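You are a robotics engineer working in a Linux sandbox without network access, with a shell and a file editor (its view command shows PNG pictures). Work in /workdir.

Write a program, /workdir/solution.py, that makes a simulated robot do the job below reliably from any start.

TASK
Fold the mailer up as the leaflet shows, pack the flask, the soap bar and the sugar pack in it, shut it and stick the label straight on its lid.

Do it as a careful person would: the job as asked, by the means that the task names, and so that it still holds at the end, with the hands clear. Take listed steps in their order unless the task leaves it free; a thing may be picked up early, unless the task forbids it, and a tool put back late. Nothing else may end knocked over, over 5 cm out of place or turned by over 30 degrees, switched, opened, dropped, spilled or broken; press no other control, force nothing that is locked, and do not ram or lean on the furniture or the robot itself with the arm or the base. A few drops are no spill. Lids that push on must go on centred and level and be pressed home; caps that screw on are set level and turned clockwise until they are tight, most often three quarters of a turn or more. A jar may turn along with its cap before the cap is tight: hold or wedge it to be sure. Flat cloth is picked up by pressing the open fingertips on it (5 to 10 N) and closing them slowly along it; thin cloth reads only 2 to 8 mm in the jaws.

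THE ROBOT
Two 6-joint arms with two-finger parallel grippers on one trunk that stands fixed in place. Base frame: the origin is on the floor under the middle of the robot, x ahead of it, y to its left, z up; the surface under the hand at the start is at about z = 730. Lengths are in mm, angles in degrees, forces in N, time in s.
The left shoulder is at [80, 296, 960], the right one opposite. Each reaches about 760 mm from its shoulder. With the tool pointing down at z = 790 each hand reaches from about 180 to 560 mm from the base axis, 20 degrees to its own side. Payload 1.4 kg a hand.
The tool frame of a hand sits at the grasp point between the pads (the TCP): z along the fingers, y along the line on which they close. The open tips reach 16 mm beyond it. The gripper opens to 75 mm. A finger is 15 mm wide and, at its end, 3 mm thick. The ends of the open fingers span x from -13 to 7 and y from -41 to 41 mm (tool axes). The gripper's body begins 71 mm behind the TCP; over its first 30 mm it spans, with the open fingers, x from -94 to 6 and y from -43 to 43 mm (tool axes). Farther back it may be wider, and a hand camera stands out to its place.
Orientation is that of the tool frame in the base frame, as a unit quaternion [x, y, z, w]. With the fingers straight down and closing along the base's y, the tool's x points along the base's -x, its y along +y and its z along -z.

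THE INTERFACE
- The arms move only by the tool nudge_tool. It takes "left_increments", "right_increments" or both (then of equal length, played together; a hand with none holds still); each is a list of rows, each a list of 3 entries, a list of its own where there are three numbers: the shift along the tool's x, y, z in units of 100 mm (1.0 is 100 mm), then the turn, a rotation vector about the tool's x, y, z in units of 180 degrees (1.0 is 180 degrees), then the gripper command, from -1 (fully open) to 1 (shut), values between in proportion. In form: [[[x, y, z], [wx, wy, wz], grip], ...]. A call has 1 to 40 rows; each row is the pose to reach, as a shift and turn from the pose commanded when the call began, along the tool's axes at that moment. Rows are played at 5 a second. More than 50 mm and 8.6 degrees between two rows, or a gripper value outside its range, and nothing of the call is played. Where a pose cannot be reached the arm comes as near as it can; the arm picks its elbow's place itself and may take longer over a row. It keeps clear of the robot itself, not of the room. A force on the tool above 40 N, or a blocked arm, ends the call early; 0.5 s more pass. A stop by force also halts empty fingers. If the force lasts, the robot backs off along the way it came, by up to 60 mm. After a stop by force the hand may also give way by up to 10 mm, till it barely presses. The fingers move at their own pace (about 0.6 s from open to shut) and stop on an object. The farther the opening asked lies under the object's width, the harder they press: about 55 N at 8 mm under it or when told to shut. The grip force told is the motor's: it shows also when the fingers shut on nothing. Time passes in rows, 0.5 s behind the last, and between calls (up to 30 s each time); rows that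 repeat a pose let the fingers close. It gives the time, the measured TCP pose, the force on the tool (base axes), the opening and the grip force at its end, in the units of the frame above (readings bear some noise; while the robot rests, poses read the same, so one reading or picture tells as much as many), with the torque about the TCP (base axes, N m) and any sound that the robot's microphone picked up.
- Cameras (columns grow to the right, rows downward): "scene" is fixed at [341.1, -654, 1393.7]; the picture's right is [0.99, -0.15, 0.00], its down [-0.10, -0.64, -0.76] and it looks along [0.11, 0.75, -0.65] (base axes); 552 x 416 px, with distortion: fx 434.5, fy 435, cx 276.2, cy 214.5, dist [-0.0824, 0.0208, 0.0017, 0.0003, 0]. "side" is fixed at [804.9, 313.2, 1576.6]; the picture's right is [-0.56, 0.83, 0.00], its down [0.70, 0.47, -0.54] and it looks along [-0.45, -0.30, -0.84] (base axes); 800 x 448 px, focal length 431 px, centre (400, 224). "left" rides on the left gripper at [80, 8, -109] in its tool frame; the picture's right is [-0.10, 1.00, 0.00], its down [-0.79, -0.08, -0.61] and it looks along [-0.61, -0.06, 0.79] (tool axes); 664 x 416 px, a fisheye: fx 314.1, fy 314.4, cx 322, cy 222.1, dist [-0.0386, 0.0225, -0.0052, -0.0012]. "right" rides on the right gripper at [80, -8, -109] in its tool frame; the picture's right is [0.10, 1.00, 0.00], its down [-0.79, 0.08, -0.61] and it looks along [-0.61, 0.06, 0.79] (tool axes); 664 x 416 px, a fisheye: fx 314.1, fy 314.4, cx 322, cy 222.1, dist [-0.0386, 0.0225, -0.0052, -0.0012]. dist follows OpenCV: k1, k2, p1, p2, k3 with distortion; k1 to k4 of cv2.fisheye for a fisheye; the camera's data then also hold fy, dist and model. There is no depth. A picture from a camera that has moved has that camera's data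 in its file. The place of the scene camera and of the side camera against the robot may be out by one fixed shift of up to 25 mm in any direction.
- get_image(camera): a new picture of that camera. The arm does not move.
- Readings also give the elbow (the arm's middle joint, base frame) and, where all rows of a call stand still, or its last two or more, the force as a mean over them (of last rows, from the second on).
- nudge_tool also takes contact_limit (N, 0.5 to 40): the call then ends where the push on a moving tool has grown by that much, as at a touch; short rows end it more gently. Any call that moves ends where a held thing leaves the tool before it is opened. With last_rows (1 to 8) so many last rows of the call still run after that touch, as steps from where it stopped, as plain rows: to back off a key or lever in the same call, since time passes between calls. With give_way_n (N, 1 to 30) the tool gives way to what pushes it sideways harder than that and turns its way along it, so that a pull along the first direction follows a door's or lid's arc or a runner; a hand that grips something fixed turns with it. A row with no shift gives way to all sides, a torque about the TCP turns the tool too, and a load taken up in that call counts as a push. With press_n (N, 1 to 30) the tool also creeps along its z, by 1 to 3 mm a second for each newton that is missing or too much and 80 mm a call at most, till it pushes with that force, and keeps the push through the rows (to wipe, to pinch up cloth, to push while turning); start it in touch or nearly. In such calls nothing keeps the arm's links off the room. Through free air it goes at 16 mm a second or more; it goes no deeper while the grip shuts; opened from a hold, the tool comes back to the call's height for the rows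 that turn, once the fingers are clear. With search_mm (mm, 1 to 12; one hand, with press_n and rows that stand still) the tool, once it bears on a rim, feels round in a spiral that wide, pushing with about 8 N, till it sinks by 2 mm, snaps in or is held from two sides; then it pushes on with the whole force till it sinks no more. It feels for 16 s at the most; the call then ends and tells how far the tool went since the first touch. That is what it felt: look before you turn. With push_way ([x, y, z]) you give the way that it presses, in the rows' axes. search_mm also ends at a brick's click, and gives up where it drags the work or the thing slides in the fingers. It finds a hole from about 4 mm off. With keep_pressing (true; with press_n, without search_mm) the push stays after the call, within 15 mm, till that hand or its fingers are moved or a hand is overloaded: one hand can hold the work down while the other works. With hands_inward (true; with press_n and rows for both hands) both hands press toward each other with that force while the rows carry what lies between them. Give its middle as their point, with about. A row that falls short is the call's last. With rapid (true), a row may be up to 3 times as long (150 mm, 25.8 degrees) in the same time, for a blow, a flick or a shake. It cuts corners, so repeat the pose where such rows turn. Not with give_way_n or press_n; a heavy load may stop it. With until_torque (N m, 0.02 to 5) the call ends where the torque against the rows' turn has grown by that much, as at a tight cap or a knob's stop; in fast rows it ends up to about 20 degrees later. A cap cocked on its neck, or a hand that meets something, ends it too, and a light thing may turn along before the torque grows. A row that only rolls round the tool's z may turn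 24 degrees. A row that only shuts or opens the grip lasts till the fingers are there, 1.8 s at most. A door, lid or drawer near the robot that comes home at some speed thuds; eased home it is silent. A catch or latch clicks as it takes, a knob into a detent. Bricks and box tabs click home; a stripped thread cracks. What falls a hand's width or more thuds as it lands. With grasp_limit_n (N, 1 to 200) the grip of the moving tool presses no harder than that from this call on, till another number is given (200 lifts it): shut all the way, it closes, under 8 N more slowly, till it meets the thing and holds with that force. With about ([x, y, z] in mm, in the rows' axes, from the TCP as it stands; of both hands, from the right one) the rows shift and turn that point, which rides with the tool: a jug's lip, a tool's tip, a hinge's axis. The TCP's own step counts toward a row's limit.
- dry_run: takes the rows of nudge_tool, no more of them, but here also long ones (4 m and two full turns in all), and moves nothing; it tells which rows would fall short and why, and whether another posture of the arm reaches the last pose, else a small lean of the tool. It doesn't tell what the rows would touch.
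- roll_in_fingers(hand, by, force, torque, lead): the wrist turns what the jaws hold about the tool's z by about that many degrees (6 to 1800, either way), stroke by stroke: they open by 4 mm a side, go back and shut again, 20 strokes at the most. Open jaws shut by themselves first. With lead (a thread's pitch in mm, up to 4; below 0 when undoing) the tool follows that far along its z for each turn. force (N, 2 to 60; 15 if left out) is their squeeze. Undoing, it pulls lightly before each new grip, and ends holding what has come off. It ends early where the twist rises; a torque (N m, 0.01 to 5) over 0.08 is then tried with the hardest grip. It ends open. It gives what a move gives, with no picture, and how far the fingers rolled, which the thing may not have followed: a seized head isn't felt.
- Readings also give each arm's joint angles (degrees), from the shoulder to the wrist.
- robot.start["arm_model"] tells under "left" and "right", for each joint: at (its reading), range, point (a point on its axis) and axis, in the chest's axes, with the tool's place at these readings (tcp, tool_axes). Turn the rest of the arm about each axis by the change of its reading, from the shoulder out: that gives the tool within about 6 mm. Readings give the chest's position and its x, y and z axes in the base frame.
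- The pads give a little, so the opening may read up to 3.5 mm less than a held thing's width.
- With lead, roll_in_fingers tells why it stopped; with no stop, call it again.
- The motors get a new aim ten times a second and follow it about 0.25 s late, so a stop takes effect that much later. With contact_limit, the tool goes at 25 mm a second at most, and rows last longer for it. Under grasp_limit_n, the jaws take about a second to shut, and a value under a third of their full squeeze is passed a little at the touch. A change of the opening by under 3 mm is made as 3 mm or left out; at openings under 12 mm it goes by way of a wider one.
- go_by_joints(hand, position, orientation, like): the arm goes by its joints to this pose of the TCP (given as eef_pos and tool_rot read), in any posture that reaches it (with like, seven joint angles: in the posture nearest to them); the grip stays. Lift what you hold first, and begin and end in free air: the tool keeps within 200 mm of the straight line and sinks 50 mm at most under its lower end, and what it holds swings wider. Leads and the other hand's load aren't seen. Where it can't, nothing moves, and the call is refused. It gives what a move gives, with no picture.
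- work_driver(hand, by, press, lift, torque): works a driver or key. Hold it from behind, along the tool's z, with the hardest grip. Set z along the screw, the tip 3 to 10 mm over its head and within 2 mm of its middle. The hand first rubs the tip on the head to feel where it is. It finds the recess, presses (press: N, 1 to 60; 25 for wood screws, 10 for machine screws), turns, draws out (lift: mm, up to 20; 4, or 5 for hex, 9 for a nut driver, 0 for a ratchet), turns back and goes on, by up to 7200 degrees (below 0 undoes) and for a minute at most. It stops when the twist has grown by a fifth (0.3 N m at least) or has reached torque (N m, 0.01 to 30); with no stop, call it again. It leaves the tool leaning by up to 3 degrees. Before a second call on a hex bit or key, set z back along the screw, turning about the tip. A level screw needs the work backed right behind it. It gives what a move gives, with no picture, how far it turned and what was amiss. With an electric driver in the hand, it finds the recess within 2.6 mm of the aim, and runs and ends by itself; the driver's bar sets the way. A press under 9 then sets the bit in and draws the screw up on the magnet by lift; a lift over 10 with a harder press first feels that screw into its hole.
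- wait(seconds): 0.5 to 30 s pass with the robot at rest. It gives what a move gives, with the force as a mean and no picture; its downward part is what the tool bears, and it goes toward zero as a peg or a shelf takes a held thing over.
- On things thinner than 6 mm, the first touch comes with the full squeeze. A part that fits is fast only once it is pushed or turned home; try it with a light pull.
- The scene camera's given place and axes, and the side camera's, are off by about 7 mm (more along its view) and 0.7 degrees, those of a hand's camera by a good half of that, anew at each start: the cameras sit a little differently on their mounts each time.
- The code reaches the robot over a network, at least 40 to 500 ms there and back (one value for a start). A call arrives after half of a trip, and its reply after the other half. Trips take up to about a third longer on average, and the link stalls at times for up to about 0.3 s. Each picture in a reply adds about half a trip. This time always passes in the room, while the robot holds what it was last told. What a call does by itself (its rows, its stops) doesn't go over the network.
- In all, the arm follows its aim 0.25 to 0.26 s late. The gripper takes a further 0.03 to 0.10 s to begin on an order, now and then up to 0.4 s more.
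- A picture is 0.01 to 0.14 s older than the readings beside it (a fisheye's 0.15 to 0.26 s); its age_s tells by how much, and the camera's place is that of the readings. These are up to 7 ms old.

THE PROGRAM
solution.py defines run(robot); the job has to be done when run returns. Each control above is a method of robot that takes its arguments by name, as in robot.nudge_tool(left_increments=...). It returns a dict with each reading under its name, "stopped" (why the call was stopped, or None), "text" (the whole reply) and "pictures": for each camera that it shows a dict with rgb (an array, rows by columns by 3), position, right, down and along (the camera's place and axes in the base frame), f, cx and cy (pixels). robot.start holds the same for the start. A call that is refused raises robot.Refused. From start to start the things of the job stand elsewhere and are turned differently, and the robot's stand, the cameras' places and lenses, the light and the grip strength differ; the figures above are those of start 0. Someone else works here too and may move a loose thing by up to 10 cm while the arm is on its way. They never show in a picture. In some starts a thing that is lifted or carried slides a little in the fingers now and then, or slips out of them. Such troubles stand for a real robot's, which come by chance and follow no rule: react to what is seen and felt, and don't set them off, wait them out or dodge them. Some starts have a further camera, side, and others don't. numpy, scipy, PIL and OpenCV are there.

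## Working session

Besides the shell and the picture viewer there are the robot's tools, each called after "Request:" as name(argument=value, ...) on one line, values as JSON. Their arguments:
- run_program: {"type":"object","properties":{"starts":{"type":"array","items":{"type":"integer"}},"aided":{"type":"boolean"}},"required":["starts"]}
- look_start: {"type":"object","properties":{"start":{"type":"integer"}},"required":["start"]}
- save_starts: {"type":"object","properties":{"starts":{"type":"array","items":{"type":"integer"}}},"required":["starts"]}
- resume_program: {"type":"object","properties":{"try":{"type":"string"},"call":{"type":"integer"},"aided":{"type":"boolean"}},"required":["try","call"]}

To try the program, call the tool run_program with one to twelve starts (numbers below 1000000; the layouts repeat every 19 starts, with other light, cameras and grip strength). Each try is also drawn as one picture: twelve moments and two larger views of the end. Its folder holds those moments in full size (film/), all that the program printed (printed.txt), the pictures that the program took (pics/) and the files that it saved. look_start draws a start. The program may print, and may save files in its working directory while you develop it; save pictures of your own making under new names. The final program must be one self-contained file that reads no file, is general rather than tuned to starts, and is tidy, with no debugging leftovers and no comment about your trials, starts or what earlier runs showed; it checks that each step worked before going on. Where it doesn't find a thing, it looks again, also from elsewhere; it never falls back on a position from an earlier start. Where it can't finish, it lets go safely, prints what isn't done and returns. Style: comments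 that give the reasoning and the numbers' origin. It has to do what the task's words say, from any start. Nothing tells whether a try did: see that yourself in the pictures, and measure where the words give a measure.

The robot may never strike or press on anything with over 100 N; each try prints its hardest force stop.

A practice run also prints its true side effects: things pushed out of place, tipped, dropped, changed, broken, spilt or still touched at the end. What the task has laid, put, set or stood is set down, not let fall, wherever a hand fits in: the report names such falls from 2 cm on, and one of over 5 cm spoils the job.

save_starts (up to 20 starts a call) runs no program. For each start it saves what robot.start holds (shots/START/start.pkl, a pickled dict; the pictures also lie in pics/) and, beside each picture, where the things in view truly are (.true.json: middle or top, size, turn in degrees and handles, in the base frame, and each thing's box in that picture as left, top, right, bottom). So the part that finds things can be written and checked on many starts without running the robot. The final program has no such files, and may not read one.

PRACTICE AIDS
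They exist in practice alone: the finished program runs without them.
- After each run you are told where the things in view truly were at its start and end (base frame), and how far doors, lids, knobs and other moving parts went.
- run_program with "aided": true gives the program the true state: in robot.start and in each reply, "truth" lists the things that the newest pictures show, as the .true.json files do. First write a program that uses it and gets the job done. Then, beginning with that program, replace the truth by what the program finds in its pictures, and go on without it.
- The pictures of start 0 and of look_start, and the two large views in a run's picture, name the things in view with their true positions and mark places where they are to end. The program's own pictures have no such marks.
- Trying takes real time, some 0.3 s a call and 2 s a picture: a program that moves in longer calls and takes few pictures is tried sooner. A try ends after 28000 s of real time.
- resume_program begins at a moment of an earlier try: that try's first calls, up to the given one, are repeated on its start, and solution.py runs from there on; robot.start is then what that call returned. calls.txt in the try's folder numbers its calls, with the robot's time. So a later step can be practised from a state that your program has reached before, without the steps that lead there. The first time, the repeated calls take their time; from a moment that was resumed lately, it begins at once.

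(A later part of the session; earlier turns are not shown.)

```bash
cd /workdir && cat runs/043_start12/log.txt | sed -E 's/ (lbe=75\.[0-9]|rbe=77\.[0-9]|riw=15\.0|liw=18\.7|fw=81\.7)//g; s/\.0,/,/g' | cut -c1-200
```

```text
[241] the left front ear ((72, 34), (90, 30)) 1.0
[245] look right 268 414 [379.8   8.5 -92.8] {} M[369, 6, 732.0] -92.0 t0 lfe=-0.8 rfe=-0.8
[246] r [ 91.6 -48.2  78.1][ 91.6 -89.3  72. ] f0.0 M[369, 6, 732.0] -92.0 t0 lfe=-0.8 rfe=-0.8
[247] r [ 81.3 -46.6  60.4][ 80.9 -87.8  54.3] f0.0 M[369, 6, 732.0] -92.0 t0 lfe=-0.8 rfe=-0.8
[248] r [ 67.2 -43.7  42. ][ 67.2 -84.8  35.7] f0.1 M[369, 6, 732.0] -92.0 t0 lfe=-0.8 rfe=-0.8
[249] r [ 67.  -63.7  39.1][ 67.  -66.3  38.7] f34.1 M[368, 5, 732.0] -93.0 t0 fw=80.5 lfe=-0.8 rfe=-0.8
[253] look left 342 538 [382.3   9.8 -92.7] {} M[368, 5, 732.0] -93.0 t0 fw=80.7 lfe=-0.8 rfe=-0.8
[254] l [-127.7  -98.3   35.3][-127.7  -98.3   35.3] f24.0 M[368, 5, 732.0] -93.0 t0 fw=80.7 lfe=-0.8 rfe=-0.8
[255] l [-76.8 -36.7  46.3][-76.8 -36.7  46.3] f23.4 M[371, 3, 732.0] -94.0 t0 fw=80.8 lfe=142.7 rfe=-0.8
[256] l [-139.1  -61.6   92.6][-139.1  -61.6   92.6] f23.9 M[370, 3, 732.0] -94.0 t0 fw=80.7 lfe=76.9 rfe=-0.8
[257] look left 287 473 [385.2   7.4 -94.2] {'left front ear': 75} M[370, 3, 732.0] -94.0 t0 fw=80.7 lfe=76.9 rfe=-0.8
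[258] r [ 68.2 -49.7  41.7][ 68.8 -84.8  36.2] f0.0 M[370, 3, 732.0] -94.0 t0 fw=80.7 lfe=76.9 rfe=-0.8
[259] r [ 99.9 -53.2 102.5][100.6 -88.1  96.4] f0.1 M[370, 3, 732.0] -94.0 t0 fw=80.7 lfe=76.9 rfe=-0.8
[259] the right front ear ((72, 34), (90, 30)) 1.0
[262] look left 298 431 [382.8   7.4 -93.6] {} M[370, 3, 732.0] -94.0 t0 fw=80.7 lfe=76.9 rfe=-0.8
[263] l [-93.1 -95.3  66.2][-92.9 -55.8  72. ] f0.1 M[370, 3, 732.0] -94.0 t0 fw=80.7 lfe=76.9 rfe=-0.8
[264] l [-80.  -90.5  50.3][-80.1 -51.   56.6] f0.0 M[370, 3, 732.0] -94.0 t0 fw=80.7 lfe=76.9 rfe=-0.8
[265] l [-69.1 -84.7  37.3][-69.3 -45.3  43.9] f0.0 M[370, 3, 732.0] -94.0 t0 fw=80.7 lfe=76.9 rfe=-0.8
[266] l [-68.1 -66.1  40.6][-68.1 -63.6  41.1] f34.3 M[370, 3, 732.0] -94.0 t0 fw=80.1 lfe=76.9 rfe=-0.8
[268] look right 252 390 [383.7   4.1 -94.1] {} M[370, 3, 731.0] -94.0 t0 fw=80.2 lfe=76.9 rfe=-0.8
[269] r [126.5 -94.5  35.6][126.5 -94.5  35.6] f0.1 M[370, 3, 732.0] -93.0 t0 fw=80.2 lfe=76.9 rfe=-0.8
[270] r [ 74.7 -40.6  46.1][ 74.7 -40.6  46.1] f0.1 M[372, 4, 732.0] -93.0 t0 fw=80.2 lfe=76.9 rfe=148.0
[271] r [137.8 -57.6  92.7][137.8 -57.6  92.7] f0.0 M[372, 4, 732.0] -93.0 t0 fw=80.1 lfe=76.9 rfe=79.7
[272] look right 276 426 [388.4   7.2 -93.1] {'right front ear': 75} M[372, 4, 732.0] -93.0 t0 fw=80.1 lfe=76.9 rfe=79.7
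[273] l [-69.1 -85.6  38.2][-68.8 -51.5  44.2] f0.1 M[372, 4, 732.0] -93.0 t0 fw=80.1 lfe=76.9 rfe=79.7
[274] l [-101.7  -91.8   94.9][-101.5  -57.8  101.4] f0.1 M[372, 4, 732.0] -93.0 t0 fw=80.1 lfe=76.9 rfe=79.7
[274] MARK frontears
[275] the back wall (10, 55) 0.62
[277] look right 277 405 [385.5   7.1 -93.1] {} M[372, 4, 732.0] -93.0 t0 fw=80.1 rfe=79.7
[278] r [140.5  91.1  64.2][98.3 90.7 78.1] f0.0 M[372, 4, 732.0] -93.0 t0 fw=80.1 rfe=79.7
[279] r [134.9  94.4  47.5][92.7 93.9 61.6] f0.1 M[372, 4, 732.0] -93.0 t0 fw=80.1 rfe=79.7
[280] r [131.9  85.1  24.5][89.6 85.2 38.2] f0.0 M[372, 4, 732.0] -93.0 t0 fw=80.1 rfe=79.7
[281] r [111.4  83.7  30.1][109.3  83.7  30.8] f34.8 M[372, 4, 732.0] -93.0 t0 fw=80.1 rbe=71.7 rfe=79.7
[282] r [111.1  43.9  34.9][109.   43.3  35.3] f34.6 M[363, 5, 731.0] -92.0 t0 bw=52.7 fw=80.1 rbe=72.2 rfe=79.6
[283] r [127.4  52.2  33.7][94.4 43.5 39.7] f0.1 M[363, 5, 751.0] -93.0 t19 bw=19.2 fw=80.1 rbe=73.5 rfe=79.6 riw=14.9 row=0.3 rwt=-0.3
[284] r [145.1  14.6  85. ][112.2   5.8  91.3] f0.1 M[363, 6, 751.0] -93.0 t19 bw=19.2 fw=80.1 lfe=76.8 rbe=73.5 rfe=78.6 riw=14.9 row=0.3 rwt=-0.3
[285] look right 0 416 [385.5   7.1 -93.1] {'back': 26} M[363, 6, 751.0] -93.0 t19 bw=19.2 fw=80.1 lfe=76.8 rbe=73.5 rfe=78.6 riw=14.9 row=0.3 rwt=-0.3
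[285] the back wall (30, 75) 0.78
[287] look right 0 375 [385.5   7.1 -93.1] {} M[363, 6, 751.0] -93.0 t19 bw=19.2 fw=80.1 rbe=73.5 rfe=78.6 riw=14.9 row=0.3 rwt=-0.3
[288] r [145.4  78.6  66.9][103.   74.3  79.6] f0.0 M[363, 6, 751.0] -93.0 t19 bw=19.2 fw=80.1 rbe=73.5 rfe=78.6 riw=14.9 row=0.3 rwt=-0.3
[289] r [137.7  77.8  50.6][95.3 73.3 63.4] f0.0 M[363, 6, 751.0] -93.0 t19 bw=19.2 fw=80.1 rbe=73.5 rfe=78.6 riw=14.9 row=0.3 rwt=-0.3
[290] r [133.8  74.   30.8][91.4 69.7 43.6] f0.0 M[363, 6, 751.0] -93.0 t19 bw=19.2 fw=80.1 rbe=73.5 rfe=78.6 riw=14.9 row=0.3 rwt=-0.3
[291] r [112.3  71.1  37.6][110.2  70.9  38.2] f34.5 M[352, -3, 751.0] -87.0 t19 bw=19.1 fw=80.1 rbe=73.1 rfe=78.6 riw=14.9 row=0.5 rwt=-0.3
[292] r [103.7  39.5  38.4][101.6  38.8  38.6] f34.3 M[353, 3, 732.0] -84.0 t0 bw=55.4 fw=80.1 rbe=78.8 rfe=78.6 riw=14.9 rwt=-0.3
[293] r [125.8  42.   29.4][92.6 31.5 32.3] f0.0 M[349, 4, 749.0] -85.0 t17 bw=17.5 fw=81.3 l=-1.2 rfe=76.7 riw=14.9 row=0.6 rwt=-0.3
[294] r [143.7   0.2  78.3][110.5 -10.3  81.5] f0.0 M[347, 2, 749.0] -85.0 t17 bw=17.5 fw=78.9 lfe=76.7 l=-1.2 rfe=69.2 riw=14.9 row=0.6 rwt=-0.3
[295] look right 0 440 [385.5   7.1 -93.1] {'back': 37} M[347, 2, 748.0] -85.0 t16 bw=17.5 fw=78.9 lfe=76.7 l=-1.2 rfe=69.1 riw=14.9 row=0.6 rwt=-0.3
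[295] the back wall (26, 71) 0.75
[297] look right 0 392 [385.5   7.1 -93.1] {} M[347, 2, 749.0] -85.0 t17 bw=17.6 fw=78.9 l=-1.2 rfe=69.1 riw=14.9 row=0.6 rwt=-0.3
[298] r [145.6  78.6  67.7][103.   74.6  80.7] f0.0 M[347, 2, 749.0] -85.0 t17 bw=17.6 fw=78.9 l=-1.2 rfe=69.1 riw=14.9 row=0.6 rwt=-0.3
[299] r [138.   78.7  48.8][95.4 74.5 62. ] f0.0 M[347, 2, 749.0] -85.0 t17 bw=17.6 fw=78.9 l=-1.2 rfe=69.1 riw=14.9 row=0.6 rwt=-0.3
[300] r [133.2  77.   31.4][90.5 73.2 44.4] f0.1 M[347, 2, 749.0] -85.0 t17 bw=17.6 fw=78.9 l=-1.2 rfe=69.1 riw=14.9 row=0.6 rwt=-0.3
[301] r [109.9  74.2  39.3][107.4  74.   40.1] f34.4 M[351, 2, 750.0] -88.0 t18 bw=17.6 fw=78.9 l=0.3 rbe=71.8 rfe=69.1 riw=14.9 row=0.8 rwt=-0.3
[302] r [101.1  45.4  42.6][98.7 44.6 42.9] f34.2 M[359, 8, 732.0] -85.0 t0 bw=53.6 fw=78.9 rbe=76.9 rfe=69.1 riw=14.9 rwt=-0.3
[303] r [123.1  45.8  31.6][89.4 35.2 35.6] f0.0 M[358, 9, 749.0] -86.0 t17 bw=18.0 fw=79.4 lfe=76.7 l=-1.3 rbe=76.8 rfe=66.7 riw=14.8 row=0.6 rwt=-0.3
[304] r [142.8   6.   80.4][109.   -4.2  84.3] f0.1 M[355, 4, 749.0] -86.0 t17 bw=18.0 fw=78.6 lfe=76.7 l=-1.3 rbe=76.8 rfe=65.6 riw=14.8 row=0.6 rwt=-0.3
[305] look right 0 406 [385.5   7.1 -93.1] {'back': 35} M[355, 4, 749.0] -86.0 t17 bw=18.0 fw=78.6 lfe=76.7 l=-1.3 rbe=76.8 rfe=65.6 riw=14.8 row=0.6 rwt=-0.3
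[305] the back wall (26, 71) 0.75
[307] look right 0 382 [385.5   7.1 -93.1] {} M[355, 4, 749.0] -86.0 t17 bw=18.0 fw=78.6 l=-1.3 rbe=76.8 rfe=65.6 riw=14.8 row=0.6 rwt=-0.3
[308] r [146.1  79.3  65.9][102.8  75.3  79. ] f0.1 M[355, 4, 749.0] -86.0 t17 bw=18.0 fw=78.6 l=-1.3 rbe=76.8 rfe=65.6 riw=14.8 row=0.6 rwt=-0.3
[309] r [139.6  80.4  50.2][96.4 76.4 63.5] f0.1 M[355, 4, 749.0] -86.0 t17 bw=18.0 fw=78.6 l=-1.3 rbe=76.8 rfe=65.6 riw=14.8 row=0.6 rwt=-0.3
[310] r [131.7  73.1  30.2][88.5 68.9 43.3] f0.1 M[355, 4, 749.0] -86.0 t17 bw=18.0 fw=78.6 l=-1.3 rbe=76.8 rfe=65.6 riw=14.8 row=0.6 rwt=-0.3
[311] r [107.3  70.5  37.6][105.2  70.2  38.3] f35.1 M[357, 3, 750.0] -87.0 t18 bw=18.2 fw=78.6 rbe=71.6 rfe=65.6 riw=14.8 row=1.5 rwt=-0.3
[312] r [105.8  37.2  34.7][103.8  36.5  35. ] f34.6 M[353, 2, 731.0] -84.0 t0 bw=52.8 fw=78.6 rbe=78.7 rfe=65.6 riw=14.8 rwt=-0.3
[313] r [124.8  42.4  29.7][91.4 31.9 33.3] f0.1 M[352, 3, 746.0] -84.0 t14 bw=18.2 fw=78.7 l=-1.4 rfe=64.3 riw=14.8 row=0.6 rwt=-0.3
[314] r [140.9   3.7  82.1][107.5  -6.7  85.9] f0.1 M[353, 2, 750.0] -84.0 t18 bw=18.4 fw=78.6 lfe=76.7 l=-1.3 rfe=64.2 riw=14.8 row=0.6 rwt=-0.3
[315] look right 0 410 [385.5   7.1 -93.1] {'back': 35} M[353, 2, 750.0] -84.0 t18 bw=18.4 fw=78.6 lfe=76.7 l=-1.3 rfe=64.2 riw=14.8 row=0.6 rwt=-0.3
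[315] the back wall (30, 75) 0.78
[317] look right 0 398 [385.5   7.1 -93.1] {} M[353, 2, 750.0] -84.0 t18 bw=18.4 fw=78.6 l=-1.3 rfe=64.2 riw=14.8 row=0.6 rwt=-0.3
[318] r [144.4  77.3  68.4][101.4  73.1  81.3] f0.0 M[353, 2, 750.0] -84.0 t18 bw=18.4 fw=78.6 l=-1.3 rfe=64.2 riw=14.8 row=0.6 rwt=-0.3
[319] r [136.4  76.3  49.5][93.4 71.8 62.4] f0.0 M[353, 2, 750.0] -84.0 t18 bw=18.4 fw=78.6 l=-1.3 rfe=64.2 riw=14.8 row=0.6 rwt=-0.3
[320] r [134.7  75.9  31. ][91.7 71.7 43.9] f0.0 M[353, 2, 750.0] -84.0 t18 bw=18.4 fw=78.6 l=-1.3 rfe=64.2 riw=14.8 row=0.6 rwt=-0.3
[321] r [110.6  69.3  37.3][108.5  69.1  38. ] f34.2 M[359, 2, 751.0] -88.0 t19 bw=18.7 fw=78.6 rbe=71.8 rfe=64.2 riw=14.8 row=0.5 rwt=-0.3
[322] r [108.6  38.2  31.7][106.5  37.5  31.9] f33.8 M[356, -1, 731.0] -84.0 t0 bw=57.2 fw=78.6 rbe=79.5 rfe=64.2 riw=14.8 rwt=-0.3
[323] r [126.8  44.1  30. ][93.9 33.7 32.9] f0.1 M[354, -1, 745.0] -84.0 t13 bw=19.4 fw=78.7 lfe=76.6 l=-1.5 rfe=63.0 riw=14.8 row=0.6 rwt=-0.4
[324] r [141.6   4.6  81.3][108.8  -5.7  84.4] f0.1 M[356, -1, 751.0] -84.0 t19 bw=19.8 fw=78.7 lfe=76.6 l=-1.2 rfe=63.0 riw=14.8 row=0.6 rwt=-0.4
[325] look right 0 406 [385.5   7.1 -93.1] {'back': 37} M[356, -1, 751.0] -84.0 t19 bw=19.8 fw=78.7 lfe=76.6 l=-1.2 rfe=63.0 riw=14.8 row=0.6 rwt=-0.4
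[325] the back wall (30, 75) 0.78
[327] look right 0 402 [385.5   7.1 -93.1] {} M[356, -1, 751.0] -84.0 t19 bw=19.9 fw=78.7 l=-1.2 rfe=63.0 riw=14.8 row=0.6 rwt=-0.4
[328] r [144.8  78.2  68.5][102.4  73.8  81.2] f0.0 M[356, -1, 751.0] -84.0 t19 bw=19.9 fw=78.7 l=-1.2 rfe=63.0 riw=14.8 row=0.6 rwt=-0.4
[329] r [138.8  77.7  48.8][96.4 73.3 61.6] f0.1 M[356, -1, 751.0] -84.0 t19 bw=19.9 fw=78.7 l=-1.2 rfe=63.0 riw=14.8 row=0.6 rwt=-0.4
[330] r [131.3  75.7  31.6][88.9 71.  44.5] f0.1 M[356, -1, 751.0] -84.0 t19 bw=19.9 fw=78.7 l=-1.2 rfe=63.0 riw=14.8 row=0.6 rwt=-0.4
[331] r [108.6  72.   38.8][106.5  71.8  39.4] f34.2 M[360, 0, 753.0] -87.0 t21 bw=20.5 fw=78.7 l=0.3 rbe=72.5 rfe=63.1 riw=14.8 row=1.3 rwt=-0.4
[332] r [106.1  38.3  33.2][104.   37.6  33.4] f35.0 M[355, 1, 731.0] -83.0 t0 bw=54.8 fw=78.7 l=0.3 rbe=79.7 rfe=63.1 riw=14.8 row=0.3 rwt=-0.4
[333] r [125.5  43.2  29.1][92.3 32.8 32.1] f0.0 M[353, 1, 745.0] -84.0 t13 bw=19.6 fw=78.8 lbe=74.9 l=-1.3 rfe=63.3 riw=14.7 row=0.6 rwt=-0.4
[334] r [143.1   0.5  77.9][109.9 -10.   81.2] f0.3 M[353, -1, 750.0] -84.0 t18 bw=19.7 fw=77.9 lfe=76.6 l=-1.3 rfe=63.0 riw=14.7 row=0.6 rwt=-0.4
[335] look right 0 418 [385.5   7.1 -93.1] {'back': 37} M[353, -1, 750.0] -84.0 t18 bw=19.7 fw=77.9 lfe=76.6 l=-1.3 rfe=63.0 riw=14.7 row=0.6 rwt=-0.4
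[335]   File "solution.py", line 1194, in experiment
    b.raise_back(); d.mark('back')
  File "solution.py", line 1062, in raise_back
    raise Failure('the back wall does not come up')
<run_path>.Failure: the back wall does not come up
[335] MARK end
```

```bash
cd /workdir && python3 - <<'E'
s=open('src/fold.py').read()
old=s[s.index("    def raise_back(self"):s.index("    # ------------------------------------------------------------ rolling a side")]
new='''    def raise_back(self, holder):
        """Swing the back wall up by its standing ears. A wrist turns through only half of the way, and the lid's
        weight would tip the blank if it were let go, so the hands take turns. The holder stays."""
        for hand, start, end in ((other(holder), 0, 48), (holder, 46, 91)):
            s, name = SIDES[hand], hand + ' back ear'

            def place(slant, ear, angle):
                return self.pinch_pose(name, (s * 138, 86), 90 + s * (90 + slant), s, {name: ear, 'back': angle})

            def rating(slant, ear):
                T = place(slant, ear, start)
                return self.rate(hand, [(T @ pose([0, 0, -65]), 45), (T, 45), (place(slant, ear, end), 3)],
                                 self.posture(other(hand)), [self.card(), self.card(), self.card({'back': end})])

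            grip = self.choose([(start + more, ear) for ear in (74, 62, 85) for more in (0, -5, 5, -10)], rating, f'the {name}')
            self.pinch(hand, lambda: place(*grip, self.tracker.angles['back']), 45)
            if hand == holder:
                self.let_go(other(hand))
            self.go(hand, *[place(*grip, angle) for angle in np.linspace(self.tracker.angles['back'], end, 7)[1:]], speed=8)
            self.look(hand, moved=6, changed={'back': end - 2, name: grip[1]})

'''
s=s.replace(old,new)
open('src/fold.py','w').write(s)
E
cat > exp/f3.py <<'E'
def experiment(d):
    aid(); b = upgrade(d.restore())
    d.verbose = True
    b.park('right'); b.raise_back('right'); d.mark('back')
    b.roll('left')
E
python3 tools/build.py f3 43 frontears && python3 tools/mock.py 12 | tail -18
```

```text
resume 043_start12 call 274
[275] the left back ear (0, 74) 1.0
[283] the right back ear (46, 85) 0.4
[293] the left side (48, 30, -5) 1.0
mock ok, calls 35, 2 s
```

Request:
resume_program(try="043_start12", call=274, aided=true)

```text
start 12: the program ran to its end; ended at 742 s after 35 calls; force stops 0; side effects: po box left front ear is still touched; po box right back ear is still touched; picture: runs/044_start12/film.png
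truly, at the start (base frame, mm): mailer middle [333.0, 29.0, 731.0], turned -96.0 degrees; flask middle [311.0, 352.0, 740.0], turned 73.0 degrees; mailer inside top [337.0, 28.0, 733.0], turned -96.0 degrees; soap bar middle [614.0, 364.0, 740.0], turned 105.0 degrees; sugar pack middle [465.0, 290.0, 740.0], turned -25.0 degrees; label middle [519.0, -341.0, 805.0], turned -88.0 degrees; mailer left inner wall middle [355.0, 231.0, 731.0], turned to 0.0 degrees (shut 90.0, open 0.0); mailer right front ear middle [231.0, -87.0, 731.0], turned to -0.0 degrees (shut 90.0, open 0.0); mailer right outer wall middle [318.0, -106.0, 731.0], turned to -0.0 degrees (shut 90.0, open 0.0); mailer front wall middle [243.0, 38.0, 731.0], turned to 0.0 degrees (shut 90.0, open 0.0); mailer left wall top middle [351.0, 197.0, 731.0], turned to 0.0 degrees (shut 90.0, open 0.0); mailer right wall top middle [315.0, -140.0, 731.0], turned to 0.0 degrees (shut 90.0, open 0.0); mailer right inner wall middle [311.0, -174.0, 731.0], turned to 0.0 degrees (shut 90.0, open 0.0); mailer left outer wall middle [347.0, 163.0, 731.0], turned to -0.0 degrees (shut 90.0, open 0.0); mailer right back ear middle [408.0, -106.0, 731.0], turned to 0.0 degrees (shut 90.0, open 0.0); mailer back wall middle [423.0, 19.0, 731.0], turned to -0.0 degrees (shut 90.0, open 0.0)
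truly, at the end (base frame, mm): mailer middle [355.0, -3.0, 732.0], turned -93.0 degrees; flask middle [311.0, 352.0, 740.0], turned 73.0 degrees; mailer inside top [359.0, -3.0, 733.0], turned -93.0 degrees; soap bar middle [614.0, 364.0, 740.0], turned 105.0 degrees; sugar pack middle [465.0, 290.0, 740.0], turned -25.0 degrees; label middle [519.0, -341.0, 805.0], turned -88.0 degrees; mailer right back ear middle [384.0, -106.0, 763.0], turned to 87.3 degrees (shut 90.0, open 0.0); mailer left front ear middle [322.0, 103.0, 766.0], turned to 80.3 degrees (shut 90.0, open 0.0); mailer left back ear middle [396.0, 101.0, 763.0], turned to 76.1 degrees (shut 90.0, open 0.0); mailer right outer wall middle [347.0, -138.0, 732.0], turned to 0.2 degrees (shut 90.0, open 0.0); mailer left outer wall middle [363.0, 132.0, 732.0], turned to 1.7 degrees (shut 90.0, open 0.0); mailer right front ear middle [309.0, -105.0, 766.0], turned to 79.7 degrees (shut 90.0, open 0.0); mailer left inner wall middle [365.0, 175.0, 765.0], turned to 71.4 degrees (shut 90.0, open 0.0); mailer left wall top middle [365.0, 166.0, 734.0], turned to 6.5 degrees (shut 90.0, open 0.0); mailer right wall top middle [345.0, -173.0, 732.0], turned to -0.2 degrees (shut 90.0, open 0.0); mailer right lid wing middle [414.0, -122.0, 852.0], turned to 0.1 degrees (shut 90.0, open 0.0)
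truly, parts that move: mailer left inner wall turns from 90 (shut) to 0 (open) degrees: 0 at the start, 0 to 134.6 on the way, 71.4 at the end; mailer right front ear turns from 90 (shut) to 0 (open) degrees: -0 at the start, -0.8 to 148 on the way, 79.7 at the end; mailer right outer wall turns from 90 (shut) to 0 (open) degrees: -0 at the start, -0 to 0.2 on the way, 0.2 at the end; mailer front wall turns from 90 (shut) to 0 (open) degrees: 0 at the start, 0 to 81.7 on the way, 80.1 at the end; mailer left wall top turns from 90 (shut) to 0 (open) degrees: 0 at the start, -0.2 to 18.5 on the way, 6.5 at the end; mailer right wall top turns from 90 (shut) to 0 (open) degrees: 0 at the start, -0.2 to 0 on the way, -0.2 at the end; mailer right inner wall turns from 90 (shut) to 0 (open) degrees: 0 at the start, 0 to 15 on the way, 15 at the end; mailer left outer wall turns from 90 (shut) to 0 (open) degrees: -0 at the start, -0 to 16.3 on the way, 1.7 at the end
```

```bash
cd /workdir && cat > tools/lg.py <<'E'
"""compact view of a run's log: only what changed from line to line"""
import sys,re,glob
f=glob.glob(f'/workdir/runs/{int(sys.argv[1]):03d}_*/log.txt')[0]; last={}; m0=None; lo=int(sys.argv[2]) if len(sys.argv)>2 else 0; hi=int(sys.argv[3]) if len(sys.argv)>3 else 9999
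for l in open(f):
    l=l.rstrip(); n=re.match(r'\[(\d+)\]',l)
    m=re.search(r' M\[(.*?)\] (\S+) t(\S+)(.*)',l)
    if m:
        M='M'+','.join(str(round(float(x))) for x in m[1].split(','))+f' {float(m[2]):.0f}'+(f' t{m[3]}' if m[3]!='0' else ''); out=[M] if M!=m0 else []; m0=M
        for k,v in re.findall(r'(\w+)=(\S+)',m[4]):
            if abs(float(v)-last.get(k,0))>=1.5: out.append(f'{k}={float(v):.0f}'); last[k]=float(v)
        l=l[:m.start()]+' '+' '.join(out)
    l=re.sub(r'\[([-\d. ]+)\]',lambda x:'['+' '.join(f'{float(v):.0f}' for v in x[1].split())+']',l); l=re.sub(r'(\[[-\d ]+\])\1',r'\1',l).replace('np.float64','')
    if not n or lo<=int(n[1])<=hi: print(l[:200])
E
python3 tools/lg.py 44
```

```text
[275] the left back ear (0, 74) 1.0
[277] look left 277 386 [388 8 -93] {} M372,4,732 -93 fw=80 lbe=75 lfe=77 liw=19
[278] l [-100 88 82][-142 88 70] f0.1 
[279] l [-95 92 63][-138 92 51] f0.0 
[280] l [-85 86 38][-128 86 25] f0.0 
[281] l [-106 86 32][-108 86 31] f34.9 M372,2,732 -93 lbe=74
[282] l [-102 51 40][-104 52 40] f34.4 M359,1,731 -95 bw=41
[283] look left 130 226 [374 6 -95] {'back': 46, 'left back ear': 74} M360,1,731 -95
[283] the right back ear (46, 85) 0.4
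[285] look right 195 361 [374 4 -95] {} rbe=78 rfe=80
[286] r [125 63 84][79 60 88] f0.1 
[287] r [123 63 62][78 61 65] f0.1 
[288] r [127 56 40][81 53 43] f0.1 
[289] r [104 54 41][102 54 41] f34.1 rbe=85
[290] l [-95 61 45][-128 67 39] f0.0 
[291] l [-110 16 91][-143 22 84] f0.2 M360,1,732 -95
[292] r [105 20 21][103 20 21] f34.8 M353,2,732 -95 riw=15
[293] look right 112 288 [367 5 -95] {'back': 89, 'right back ear': 85} 
[293] MARK back
[293] the left side (48, 30, -5) 1.0
[295] look left 344 445 [369 8 -95] {} M354,2,732 -95 bw=90
[296] l [-246 -7 31] f0.0 
[297] l [-246 -6 17] f0.1 M354,2,731 -95
[298] l [-246 -4 4] f0.1 
[299] l [-230 -5 3] f0.1 M354,2,732 -95
[300] l [-224 -5 12] f0.0 M354,2,731 -95 liw=22 lwt=2
[301] l [-208 -4 24] f0.0 M355,2,731 -95 liw=33 low=2 lwt=7
[302] l [-184 -2 41] f0.1 M356,1,732 -96 liw=42 low=12 lwt=12
[303] l [-144 -7 65][-164 -8 38] f0.0 M355,-3,732 -93 t1 liw=88 low=16 lwt=18 rbe=87
[304] l [-108 -2 86][-138 -2 43] f0.6 M356,-4,732 -94 t1 liw=117 low=9 lwt=16
[305] l [-75 -5 89][-107 -4 40] f0.1 lbe=76 liw=135 low=3 lwt=13
[306] l [-58 -1 79][-100 1 43] f0.1 liw=116 lwt=11
[307] l [-68 -2 46][-104 -2 34] f0.1 M356,-3,732 -94 liw=71 lwt=6
[308] l [-84 -4 32][-103 -4 29] f0.0 M355,-3,732 -93 lfe=80
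[309] l [-92 -4 30][-102 -4 30] f0.1 
[309] MARK end
```

```bash
cd /workdir && python3 - <<'E'
import sys; sys.path.insert(0,'tools')
from lib import *
for run in range(8,45):
    try: L=log(run)
    except Exception as e: continue
    st={}; last=None; out=[]
    for x in L:
        r=x[2]
        for t in r.get('truth') or []:
            if 'now' in t: st[t['name']]=t['now']
        for s in ('left','right'):
            v=tuple(round(st.get(f'mailer {s} {k}',0)) for k in ('outer wall','wall top','inner wall'))
            if v[0]>3 and v not in out: out.append(v)
    if out: print(run,out[:22])
L=log(41); last=None
for i,x in enumerate(L):
    st={t['name']:t['now'] for t in x[2].get('truth') or [] if 'now' in t}
    v=[st.get('mailer '+k) for k in ('left back ear','right back ear','front wall')]
    if any(a and a>100 for a in v): print(i+43,v,x[2]['left_grip_width'],x[2]['left_grip_force'],x[2]['right_grip_width'],x[2]['right_grip_force'])
E
```

```text
16 [(4, 2, 2), (6, 2, 2)]
21 [(5, 3, 3)]
22 [(4, 4, 3), (6, 6, 6), (6, 10, 10), (7, 15, 14)]
23 [(10, 15, 5), (5, 12, 3), (10, 20, 5), (14, 33, 6), (4, 17, 2)]
24 [(6, 12, 3), (12, 15, 5), (34, 7, -2), (37, 11, 2), (38, 4, 0), (44, 2, 0), (22, 9, 1), (21, 9, 1), (39, 8, 1), (38, 11, 2), (39, 3, -2), (63, 3, -2), (42, 10, 1), (31, 9, 1), (41, 9, 1), (42, 7, 0), (40, 2, -1), (89, 2, -1), (66, 9, 1), (45, 9, 1), (46, 11, 2), (47, 8, 1)]
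44 [(12, 12, 42), (16, 18, 88), (9, 16, 117)]
76 [139.1, None, -0.0] 14.7 0.1 74.9 0.0
111 [75.6, 124.0, -0.0] 28.8 0.0 74.9 0.1
112 [75.5, 144.3, -0.0] 14.1 0.0 74.9 0.0
181 [75.4, 77.6, 106.2] 73.0 0.1 36.2 0.1
182 [75.4, 77.6, 128.0] 73.0 0.1 12.5 0.0
193 [75.3, 77.6, 137.7] 73.0 0.1 15.4 4.5
204 [75.3, 77.6, 136.6] 73.0 0.1 15.4 1.5
205 [75.3, 77.6, 138.5] 73.0 0.1 16.0 5.4
216 [75.3, 77.6, 138.4] 73.0 0.1 20.8 4.3
227 [75.3, 77.6, 138.4] 73.0 0.1 21.1 5.0
238 [75.3, 77.6, 138.0] 73.0 0.0 21.4 4.1
```

```bash
cd /workdir && python3 - <<'E'
s=open('src/fold.py').read()
old=s[s.index("    def fold_front_ear(self"):s.index("    def raise_back(self")]
new='''    def hold_front(self, holder):
        """Hold the front wall, and by it the blank, at the holder's own end."""
        s = SIDES[holder]

        def place(X, pitch):
            return self.pinch_pose('front', (s * X, -104), 90 + s * pitch, -s)

        def rating(*option):
            return self.rate(holder, [(place(*option), 40), (place(*option) @ pose([0, 0, -65]), 40)], cards=[self.card()] * 2)

        option = self.choose([(72, 34), (72, 26), (72, 18)], rating, 'the front wall')
        self.park(other(holder))
        self.pinch(holder, lambda: place(*option))

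    def fold_front_ear(self, side):
        """The shut fingers sweep the ear round. The wall is held, or it would tip inwards and jam the ear on the floor."""
        name, s = side + ' front ear', SIDES[side]

        def path(bearing, pitch):
            R = upright(-90 + s * bearing, pitch)
            return [self.against(name, {name: angle}, (s * 136, -98), R) for angle in (-25, 0, 25, 50, 75, 100, 120, 140, 160)]

        def rating(*option):
            poses = path(*option)
            return self.rate(side, [(T, 0) for T in poses[::2] + [pose(45 * UP) @ poses[0]]], self.posture(other(side)))

        option = self.choose([(bearing, pitch) for pitch in (30, 15) for bearing in (90, 60, 120, 30)], rating, f'the {name}')
        self.travel(side, pose(45 * UP) @ path(*option)[0], 0)
        self.look(side, moved=3)
        poses = path(*option)
        self.go(side, poses[0], hold=0)
        self.go(side, *poses[1:], speed=8, hold=4)
        self.go(side, *poses[-2:1:-1], pose(50 * UP) @ poses[2], speed=12)
        self.look(side, moved=3, changed={name: sprung(150)})

    def crease_side(self, side):
        """Swing a side up once by its inner wall. Left lying flat, it would be caught under the ears."""
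        inner, outer, s = side + ' inner', side + ' outer', SIDES[side]

        def place(pitch, last, angle):
            rest = self.tracker.angles[inner]
            return self.pinch_pose(inner, (s * 210, 0), 90 + s * (90 - pitch), s, {outer: angle, inner: rest + (last - rest) * angle / 92})

        def rating(*option):
            keys = [(place(*option, 0) @ pose([0, 0, -65]), 30), (place(*option, 0), 30), (place(*option, 92), 3)]
            return self.rate(side, keys, self.posture(other(side)))

        option = self.choose([(pitch, last) for last in (12, 0) for pitch in (15, 30, 0)], rating, f'the {inner} wall')
        self.pinch(side, lambda: place(*option, 0), 30)
        self.go(side, *[place(*option, angle) for angle in np.linspace(0, 92, 9)[1:]], speed=8, hold=4)
        self.go(side, *[place(*option, angle) for angle in np.linspace(92, 45, 5)[1:]], speed=12, hold=0)
        self.let_go(side)
        self.look(side, moved=4, changed={outer: sprung(88), inner: self.tracker.angles[inner]})

'''
s=s.replace(old,new)
old=s[s.index("    # The two fingertips' way"):s.index("    def roll(self")]
new='''    # The two fingertips' way, as distance from the box's middle and height: the leading one pushes the side up
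    # and then folds the inner wall over and down, the other keeps the outer wall upright.
    ROLL = (((195, 70), (214, 44)), ((140, 74), (160, 46)), ((105, 85), (135, 44)), ((76, 88), (108, 40)), ((62, 68), (106, 32)),
            ((70, 42), (106, 30)), ((86, 31), (106, 29)), ((95, 28), (105, 28)))

    def roll_path(self, side, pitch, Y):
        s, keys = SIDES[side], []
        for lead, trail in self.ROLL:
            across = np.subtract(trail, lead)
            lean = 90 - np.degrees(np.arctan2(across[0], -across[1]))
            X, Z = lead + across / 2
            keys.append((self.at([s * X, Y, Z], upright(-90, pitch, -s * lean)), float(np.linalg.norm(across))))
        return keys

'''
s=s.replace(old,new)
old=s[s.index("    def roll(self"):]
new='''    def roll(self, side):
        def rating(*option):
            keys = self.roll_path(side, *option)
            return self.rate(side, [keys[k] for k in (0, 3, 5, 7)], self.posture(other(side)), [None] * 2 + [self.card({side + ' outer': 90})] * 2)

        option = self.choose([(30, -5), (20, -20), (35, 5)], rating, f'the {side} side')
        self.travel(side, *self.roll_path(side, *option)[0])
        self.look(side, moved=3)
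        for T, opening in self.roll_path(side, *option):
            self.go(side, T, opening=[opening], speed=6, grasp_limit_n=30)
'''
s=s.replace(old,new)
open('src/fold.py','w').write(s)
E
cat > exp/f4.py <<'E'
def experiment(d):
    aid(); b = upgrade(d.restore())
    b.fold_flat('left inner', 32, 80); b.fold_flat('right inner', 32, 80); d.mark('sides')
    b.fold_flat('front', 74, 150); d.mark('front')
    for side in HANDS:
        b.hold_front(other(side)); b.fold_front_ear(side); d.mark(side); d.verbose = True; b.crease_side(side); d.verbose = False; b.let_go(other(side))
    d.mark('creased')
    b.park('right'); b.raise_back('right'); d.mark('back'); d.verbose = True
    b.roll('left')
E
python3 tools/build.py f4 41 sides && python3 tools/mock.py 12 | tail -22
```

```text
resume 041_start12 call 138
[138] the left inner panel ('left', 0, -1, 30, 45) 1.0
[154] the right inner panel ('right', 0, 1, 15, 38) 0.93
[166] the right inner panel ('right', 0, 1, 15, 38) 0.93
[177] the front panel ('left', 55, 1, 30, 45) 1.0
[189] the front panel ('left', 55, 1, 30, 45) 0.89
[200] the front panel ('right', 55, -1, 30, 45) 1.0
[212] the front wall (72, 34) 1.0
[218] the left front ear (90, 30) 1.0
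[224] the left inner wall (15, 12) 1.0
[237] the front wall (72, 34) 1.0
[244] the right front ear (90, 30) 1.0
[250] the right inner wall (15, 12) 1.0
[264] the left back ear (5, 85) 0.5
[272] the right back ear (46, 85) 0.33
[282] the left side (20, -20) -0.02
mock ok, calls 154, 7 s
```

Request:
resume_program(try="041_start12", call=138, aided=true)

```text
start 12: the program ran to its end; ended at 828 s after 199 calls; force stops 0; side effects: po box right back ear is still touched; po box left side is still touched; po box left inner is still touched; po box right front ear is still touched; picture: runs/045_start12/film.png
truly, at the start (base frame, mm): mailer middle [333.0, 29.0, 731.0], turned -96.0 degrees; flask middle [311.0, 352.0, 740.0], turned 73.0 degrees; mailer inside top [337.0, 28.0, 733.0], turned -96.0 degrees; soap bar middle [614.0, 364.0, 740.0], turned 105.0 degrees; sugar pack middle [465.0, 290.0, 740.0], turned -25.0 degrees; label middle [519.0, -341.0, 805.0], turned -88.0 degrees; mailer left inner wall middle [355.0, 231.0, 731.0], turned to 0.0 degrees (shut 90.0, open 0.0); mailer right front ear middle [231.0, -87.0, 731.0], turned to -0.0 degrees (shut 90.0, open 0.0); mailer right outer wall middle [318.0, -106.0, 731.0], turned to -0.0 degrees (shut 90.0, open 0.0); mailer front wall middle [243.0, 38.0, 731.0], turned to 0.0 degrees (shut 90.0, open 0.0); mailer left wall top middle [351.0, 197.0, 731.0], turned to 0.0 degrees (shut 90.0, open 0.0); mailer right wall top middle [315.0, -140.0, 731.0], turned to 0.0 degrees (shut 90.0, open 0.0); mailer right inner wall middle [311.0, -174.0, 731.0], turned to 0.0 degrees (shut 90.0, open 0.0); mailer left outer wall middle [347.0, 163.0, 731.0], turned to -0.0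 degrees (shut 90.0, open 0.0); mailer right back ear middle [408.0, -106.0, 731.0], turned to 0.0 degrees (shut 90.0, open 0.0); mailer back wall middle [423.0, 19.0, 731.0], turned to -0.0 degrees (shut 90.0, open 0.0)
truly, at the end (base frame, mm): mailer middle [345.0, 6.0, 731.0], turned -93.0 degrees; flask middle [311.0, 352.0, 740.0], turned 73.0 degrees; mailer inside top [349.0, 6.0, 733.0], turned -93.0 degrees; soap bar middle [614.0, 364.0, 740.0], turned 105.0 degrees; sugar pack middle [465.0, 290.0, 740.0], turned -25.0 degrees; label middle [519.0, -341.0, 805.0], turned -88.0 degrees; mailer left wall top middle [350.0, 108.0, 798.0], turned to 26.8 degrees (shut 90.0, open 0.0); mailer left inner wall middle [349.0, 87.0, 777.0], turned to 114.0 degrees (shut 90.0, open 0.0); mailer right back ear middle [375.0, -97.0, 763.0], turned to 85.7 degrees (shut 90.0, open 0.0); mailer left outer wall middle [350.0, 110.0, 763.0], turned to 89.6 degrees (shut 90.0, open 0.0); mailer right outer wall middle [339.0, -121.0, 752.0], turned to 39.8 degrees (shut 90.0, open 0.0); mailer left back ear middle [384.0, 105.0, 763.0], turned to 89.5 degrees (shut 90.0, open 0.0); mailer left front ear middle [308.0, 108.0, 768.0], turned to 89.4 degrees (shut 90.0, open 0.0); mailer right wall top middle [338.0, -148.0, 774.0], turned to -0.8 degrees (shut 90.0, open 0.0); mailer right front ear middle [299.0, -92.0, 768.0], turned to 88.7 degrees (shut 90.0, open 0.0); mailer right inner wall middle [338.0, -161.0, 806.0], turned to 32.5 degrees (shut 90.0, open 0.0)
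truly, parts that move: mailer left inner wall turns from 90 (shut) to 0 (open) degrees: 0 at the start, -0.2 to 116.6 on the way, 114 at the end; mailer right front ear turns from 90 (shut) to 0 (open) degrees: -0 at the start, -1.4 to 164.5 on the way, 88.7 at the end; mailer right outer wall turns from 90 (shut) to 0 (open) degrees: -0 at the start, -0 to 84.4 on the way, 39.8 at the end; mailer front wall turns from 90 (shut) to 0 (open) degrees: 0 at the start, 0 to 132.8 on the way, 73 at the end; mailer left wall top turns from 90 (shut) to 0 (open) degrees: 0 at the start, -0.7 to 26.8 on the way, 26.8 at the end; mailer right wall top turns from 90 (shut) to 0 (open) degrees: 0 at the start, -0.9 to 11.7 on the way, -0.8 at the end; mailer right inner wall turns from 90 (shut) to 0 (open) degrees: 0 at the start, 0 to 81.2 on the way, 32.5 at the end; mailer left outer wall turns from 90 (shut) to 0 (open) degrees: -0 at the start, -0 to 90.4 on the way, 89.6 at the end
```

```bash
cd /workdir && python3 tools/lg.py 45
```

```text
[138] the left inner panel ('left', 0, -1, 30, 45) 1.0
[154] look left 265 378 [370 15 -94] {'left inner': 33} M354,11,732 -94 lbe=75 liw=33 riw=15
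[154] the right inner panel ('right', 0, 1, 15, 38) 0.93
[166] look right 267 406 [369 14 -94] {'right inner': 27} M354,10,732 -94 rbe=78 riw=24
[166] the right inner panel ('right', 0, 1, 15, 38) 0.93
[177] look right 279 404 [368 14 -94] {'right inner': 32} riw=32
[177] the right inner panel ('right', 0, 1, 15, 38) 0.93
[188] look right 268 404 [368 11 -94] {'right inner': 37} M353,7,732 -94 riw=40
[188] MARK sides
[188] the front panel ('left', 55, 1, 30, 45) 0.98
[200] look left 282 350 [367 9 -94] {'front': 22} M352,7,732 -94 fw=2
[200] the front panel ('left', 55, 1, 30, 45) 0.98
[211] look left 286 349 [364 10 -94] {'front': 24} M350,7,732 -94 fw=22
[211] the front panel ('left', 55, 1, 30, 45) 0.96
[222] look left 273 344 [365 11 -94] {'front': 37} M352,8,732 -94 fw=34
[222] the front panel ('right', 55, -1, 30, 45) 1.0
[235] look right 152 235 [365 10 -94] {'front': 78} fw=68
[235] the front panel ('right', 55, -1, 30, 45) 1.0
[246] look right 171 238 [366 9 -94] {'front': 81} M352,6,732 -94 fw=72
[246] the front panel ('right', 55, -1, 30, 45) 1.0
[257] look right 175 248 [364 10 -94] {'front': 81} M351,6,732 -94 fw=75
[257] MARK front
[257] the front wall (72, 34) 1.0
[263] the left front ear (90, 30) 1.0
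[269] look left 305 514 [370 5 -96] {'left front ear': 81} M356,1,732 -96 lfe=85
[269] MARK left
[269] the left inner wall (15, 12) 0.89
[271] look left 299 459 [371 5 -95] {} M355,1,732 -96
[272] l [-222 -12 51][-238 -12 26] f0.1 
[273] l [-208 -2 40][-225 -2 15] f0.0 
[274] l [-191 2 30][-208 2 4] f0.0 
[275] l [-199 2 17][-200 2 15] f33.9 
[276] l [-99 1 100][-101 1 100] f34.4 M356,2,733 -96 t1 fw=73 lfe=88 liw=20 low=86
[277] l [-166 -1 76][-168 -1 75] f34.5 M355,3,732 -95 t1 lfe=85 liw=26 low=43
[278] l [-147 2 84][-180 2 70] f0.1 M355,2,732 -95
[279] l [-172 -14 143][-205 -14 130] f0.0 M355,3,732 -95
[280] look left 360 549 [368 5 -95] {'left outer': 45, 'left inner': 33} 
[282] the front wall (72, 34) 1.0
[289] the right front ear (90, 30) 1.0
[295] look right 295 487 [375 13 -92] {'right front ear': 81} M361,9,732 -93 rfe=89
[295] MARK right
[295] the right inner wall (15, 12) 1.0
[297] look right 297 471 [374 13 -93] {} M360,9,732 -93
[298] r [232 -17 35][212 -17 57] f0.0 
[299] r [220 -6 23][200 -6 46] f0.1 
[300] r [206 4 9][186 4 32] f0.0 
[301] r [197 1 19][195 1 21] f34.3 
[302] r [104 3 99][102 3 98] f34.9 M361,8,732 -92 riw=24 row=84
[303] r [170 -1 77][168 -1 78] f34.8 M358,5,733 -93 t1 riw=33 row=41
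[304] r [183 -2 72][149 -2 83] f0.1 
[305] r [195 -12 136][162 -13 146] f0.1 
[306] look right 317 532 [371 10 -93] {'right outer': 45, 'right inner': 40} 
[308] MARK creased
[309] the left back ear (-5, 85) 0.84
[317] look left 94 204 [360 13 -95] {'back': 46, 'left back ear': 85} M350,8,731 -94 bw=41 lbe=85 low=41
[317] the right back ear (46, 85) 0.18
[327] look right 0 333 [364 9 -94] {'back': 89, 'right back ear': 85} M342,8,732 -92 low=37 rbe=86
[327] MARK back
[327] the left side (35, 5) -0.14
[329] look left 123 260 [356 12 -92] {} M342,8,732 -91 bw=89
[330] l [-196 3 68][-215 3 42] f0.0 
[331] l [-142 0 72][-163 -0 43] f0.1 lbe=87 liw=32 low=62
[332] l [-106 3 85][-136 3 44] f0.0 lbe=89 lfe=88 low=87 lwt=2
[333] l [-77 9 91][-110 9 43] f0.0 M343,8,732 -92 lfe=91 liw=52 low=90 lwt=8
[334] l [-62 16 80][-106 17 43] f0.8 M344,7,732 -92 liw=71 lwt=12
[335] l [-70 18 52][-104 18 40] f0.6 liw=117
[336] l [-74 20 47][-103 20 43] f25.9 M345,6,731 -92 lwt=22
[337] l [-75 20 46][-103 20 44] f27.5 M345,6,731 -93 liw=114 lwt=26
[337] MARK end
```

```bash
cd /workdir && ls runs | tail -3 && ls runs/045_start12 runs/045_start12/film
```

```text
043_start12
044_start12
045_start12
runs/045_start12:
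calls.txt
film
film.png
log.pkl
log.txt
mark_back.pkl
mark_creased.pkl
mark_end.pkl
mark_front.pkl
mark_left.pkl
mark_right.pkl
mark_sides.pkl
pics
printed.txt
solution.py

runs/045_start12/film:
00_103s.png
01_126s.png
02_159s.png
03_188s.png
04_236s.png
05_280s.png
06_346s.png
07_409s.png
08_508s.png
09_600s.png
10_739s.png
11_828s.png
```

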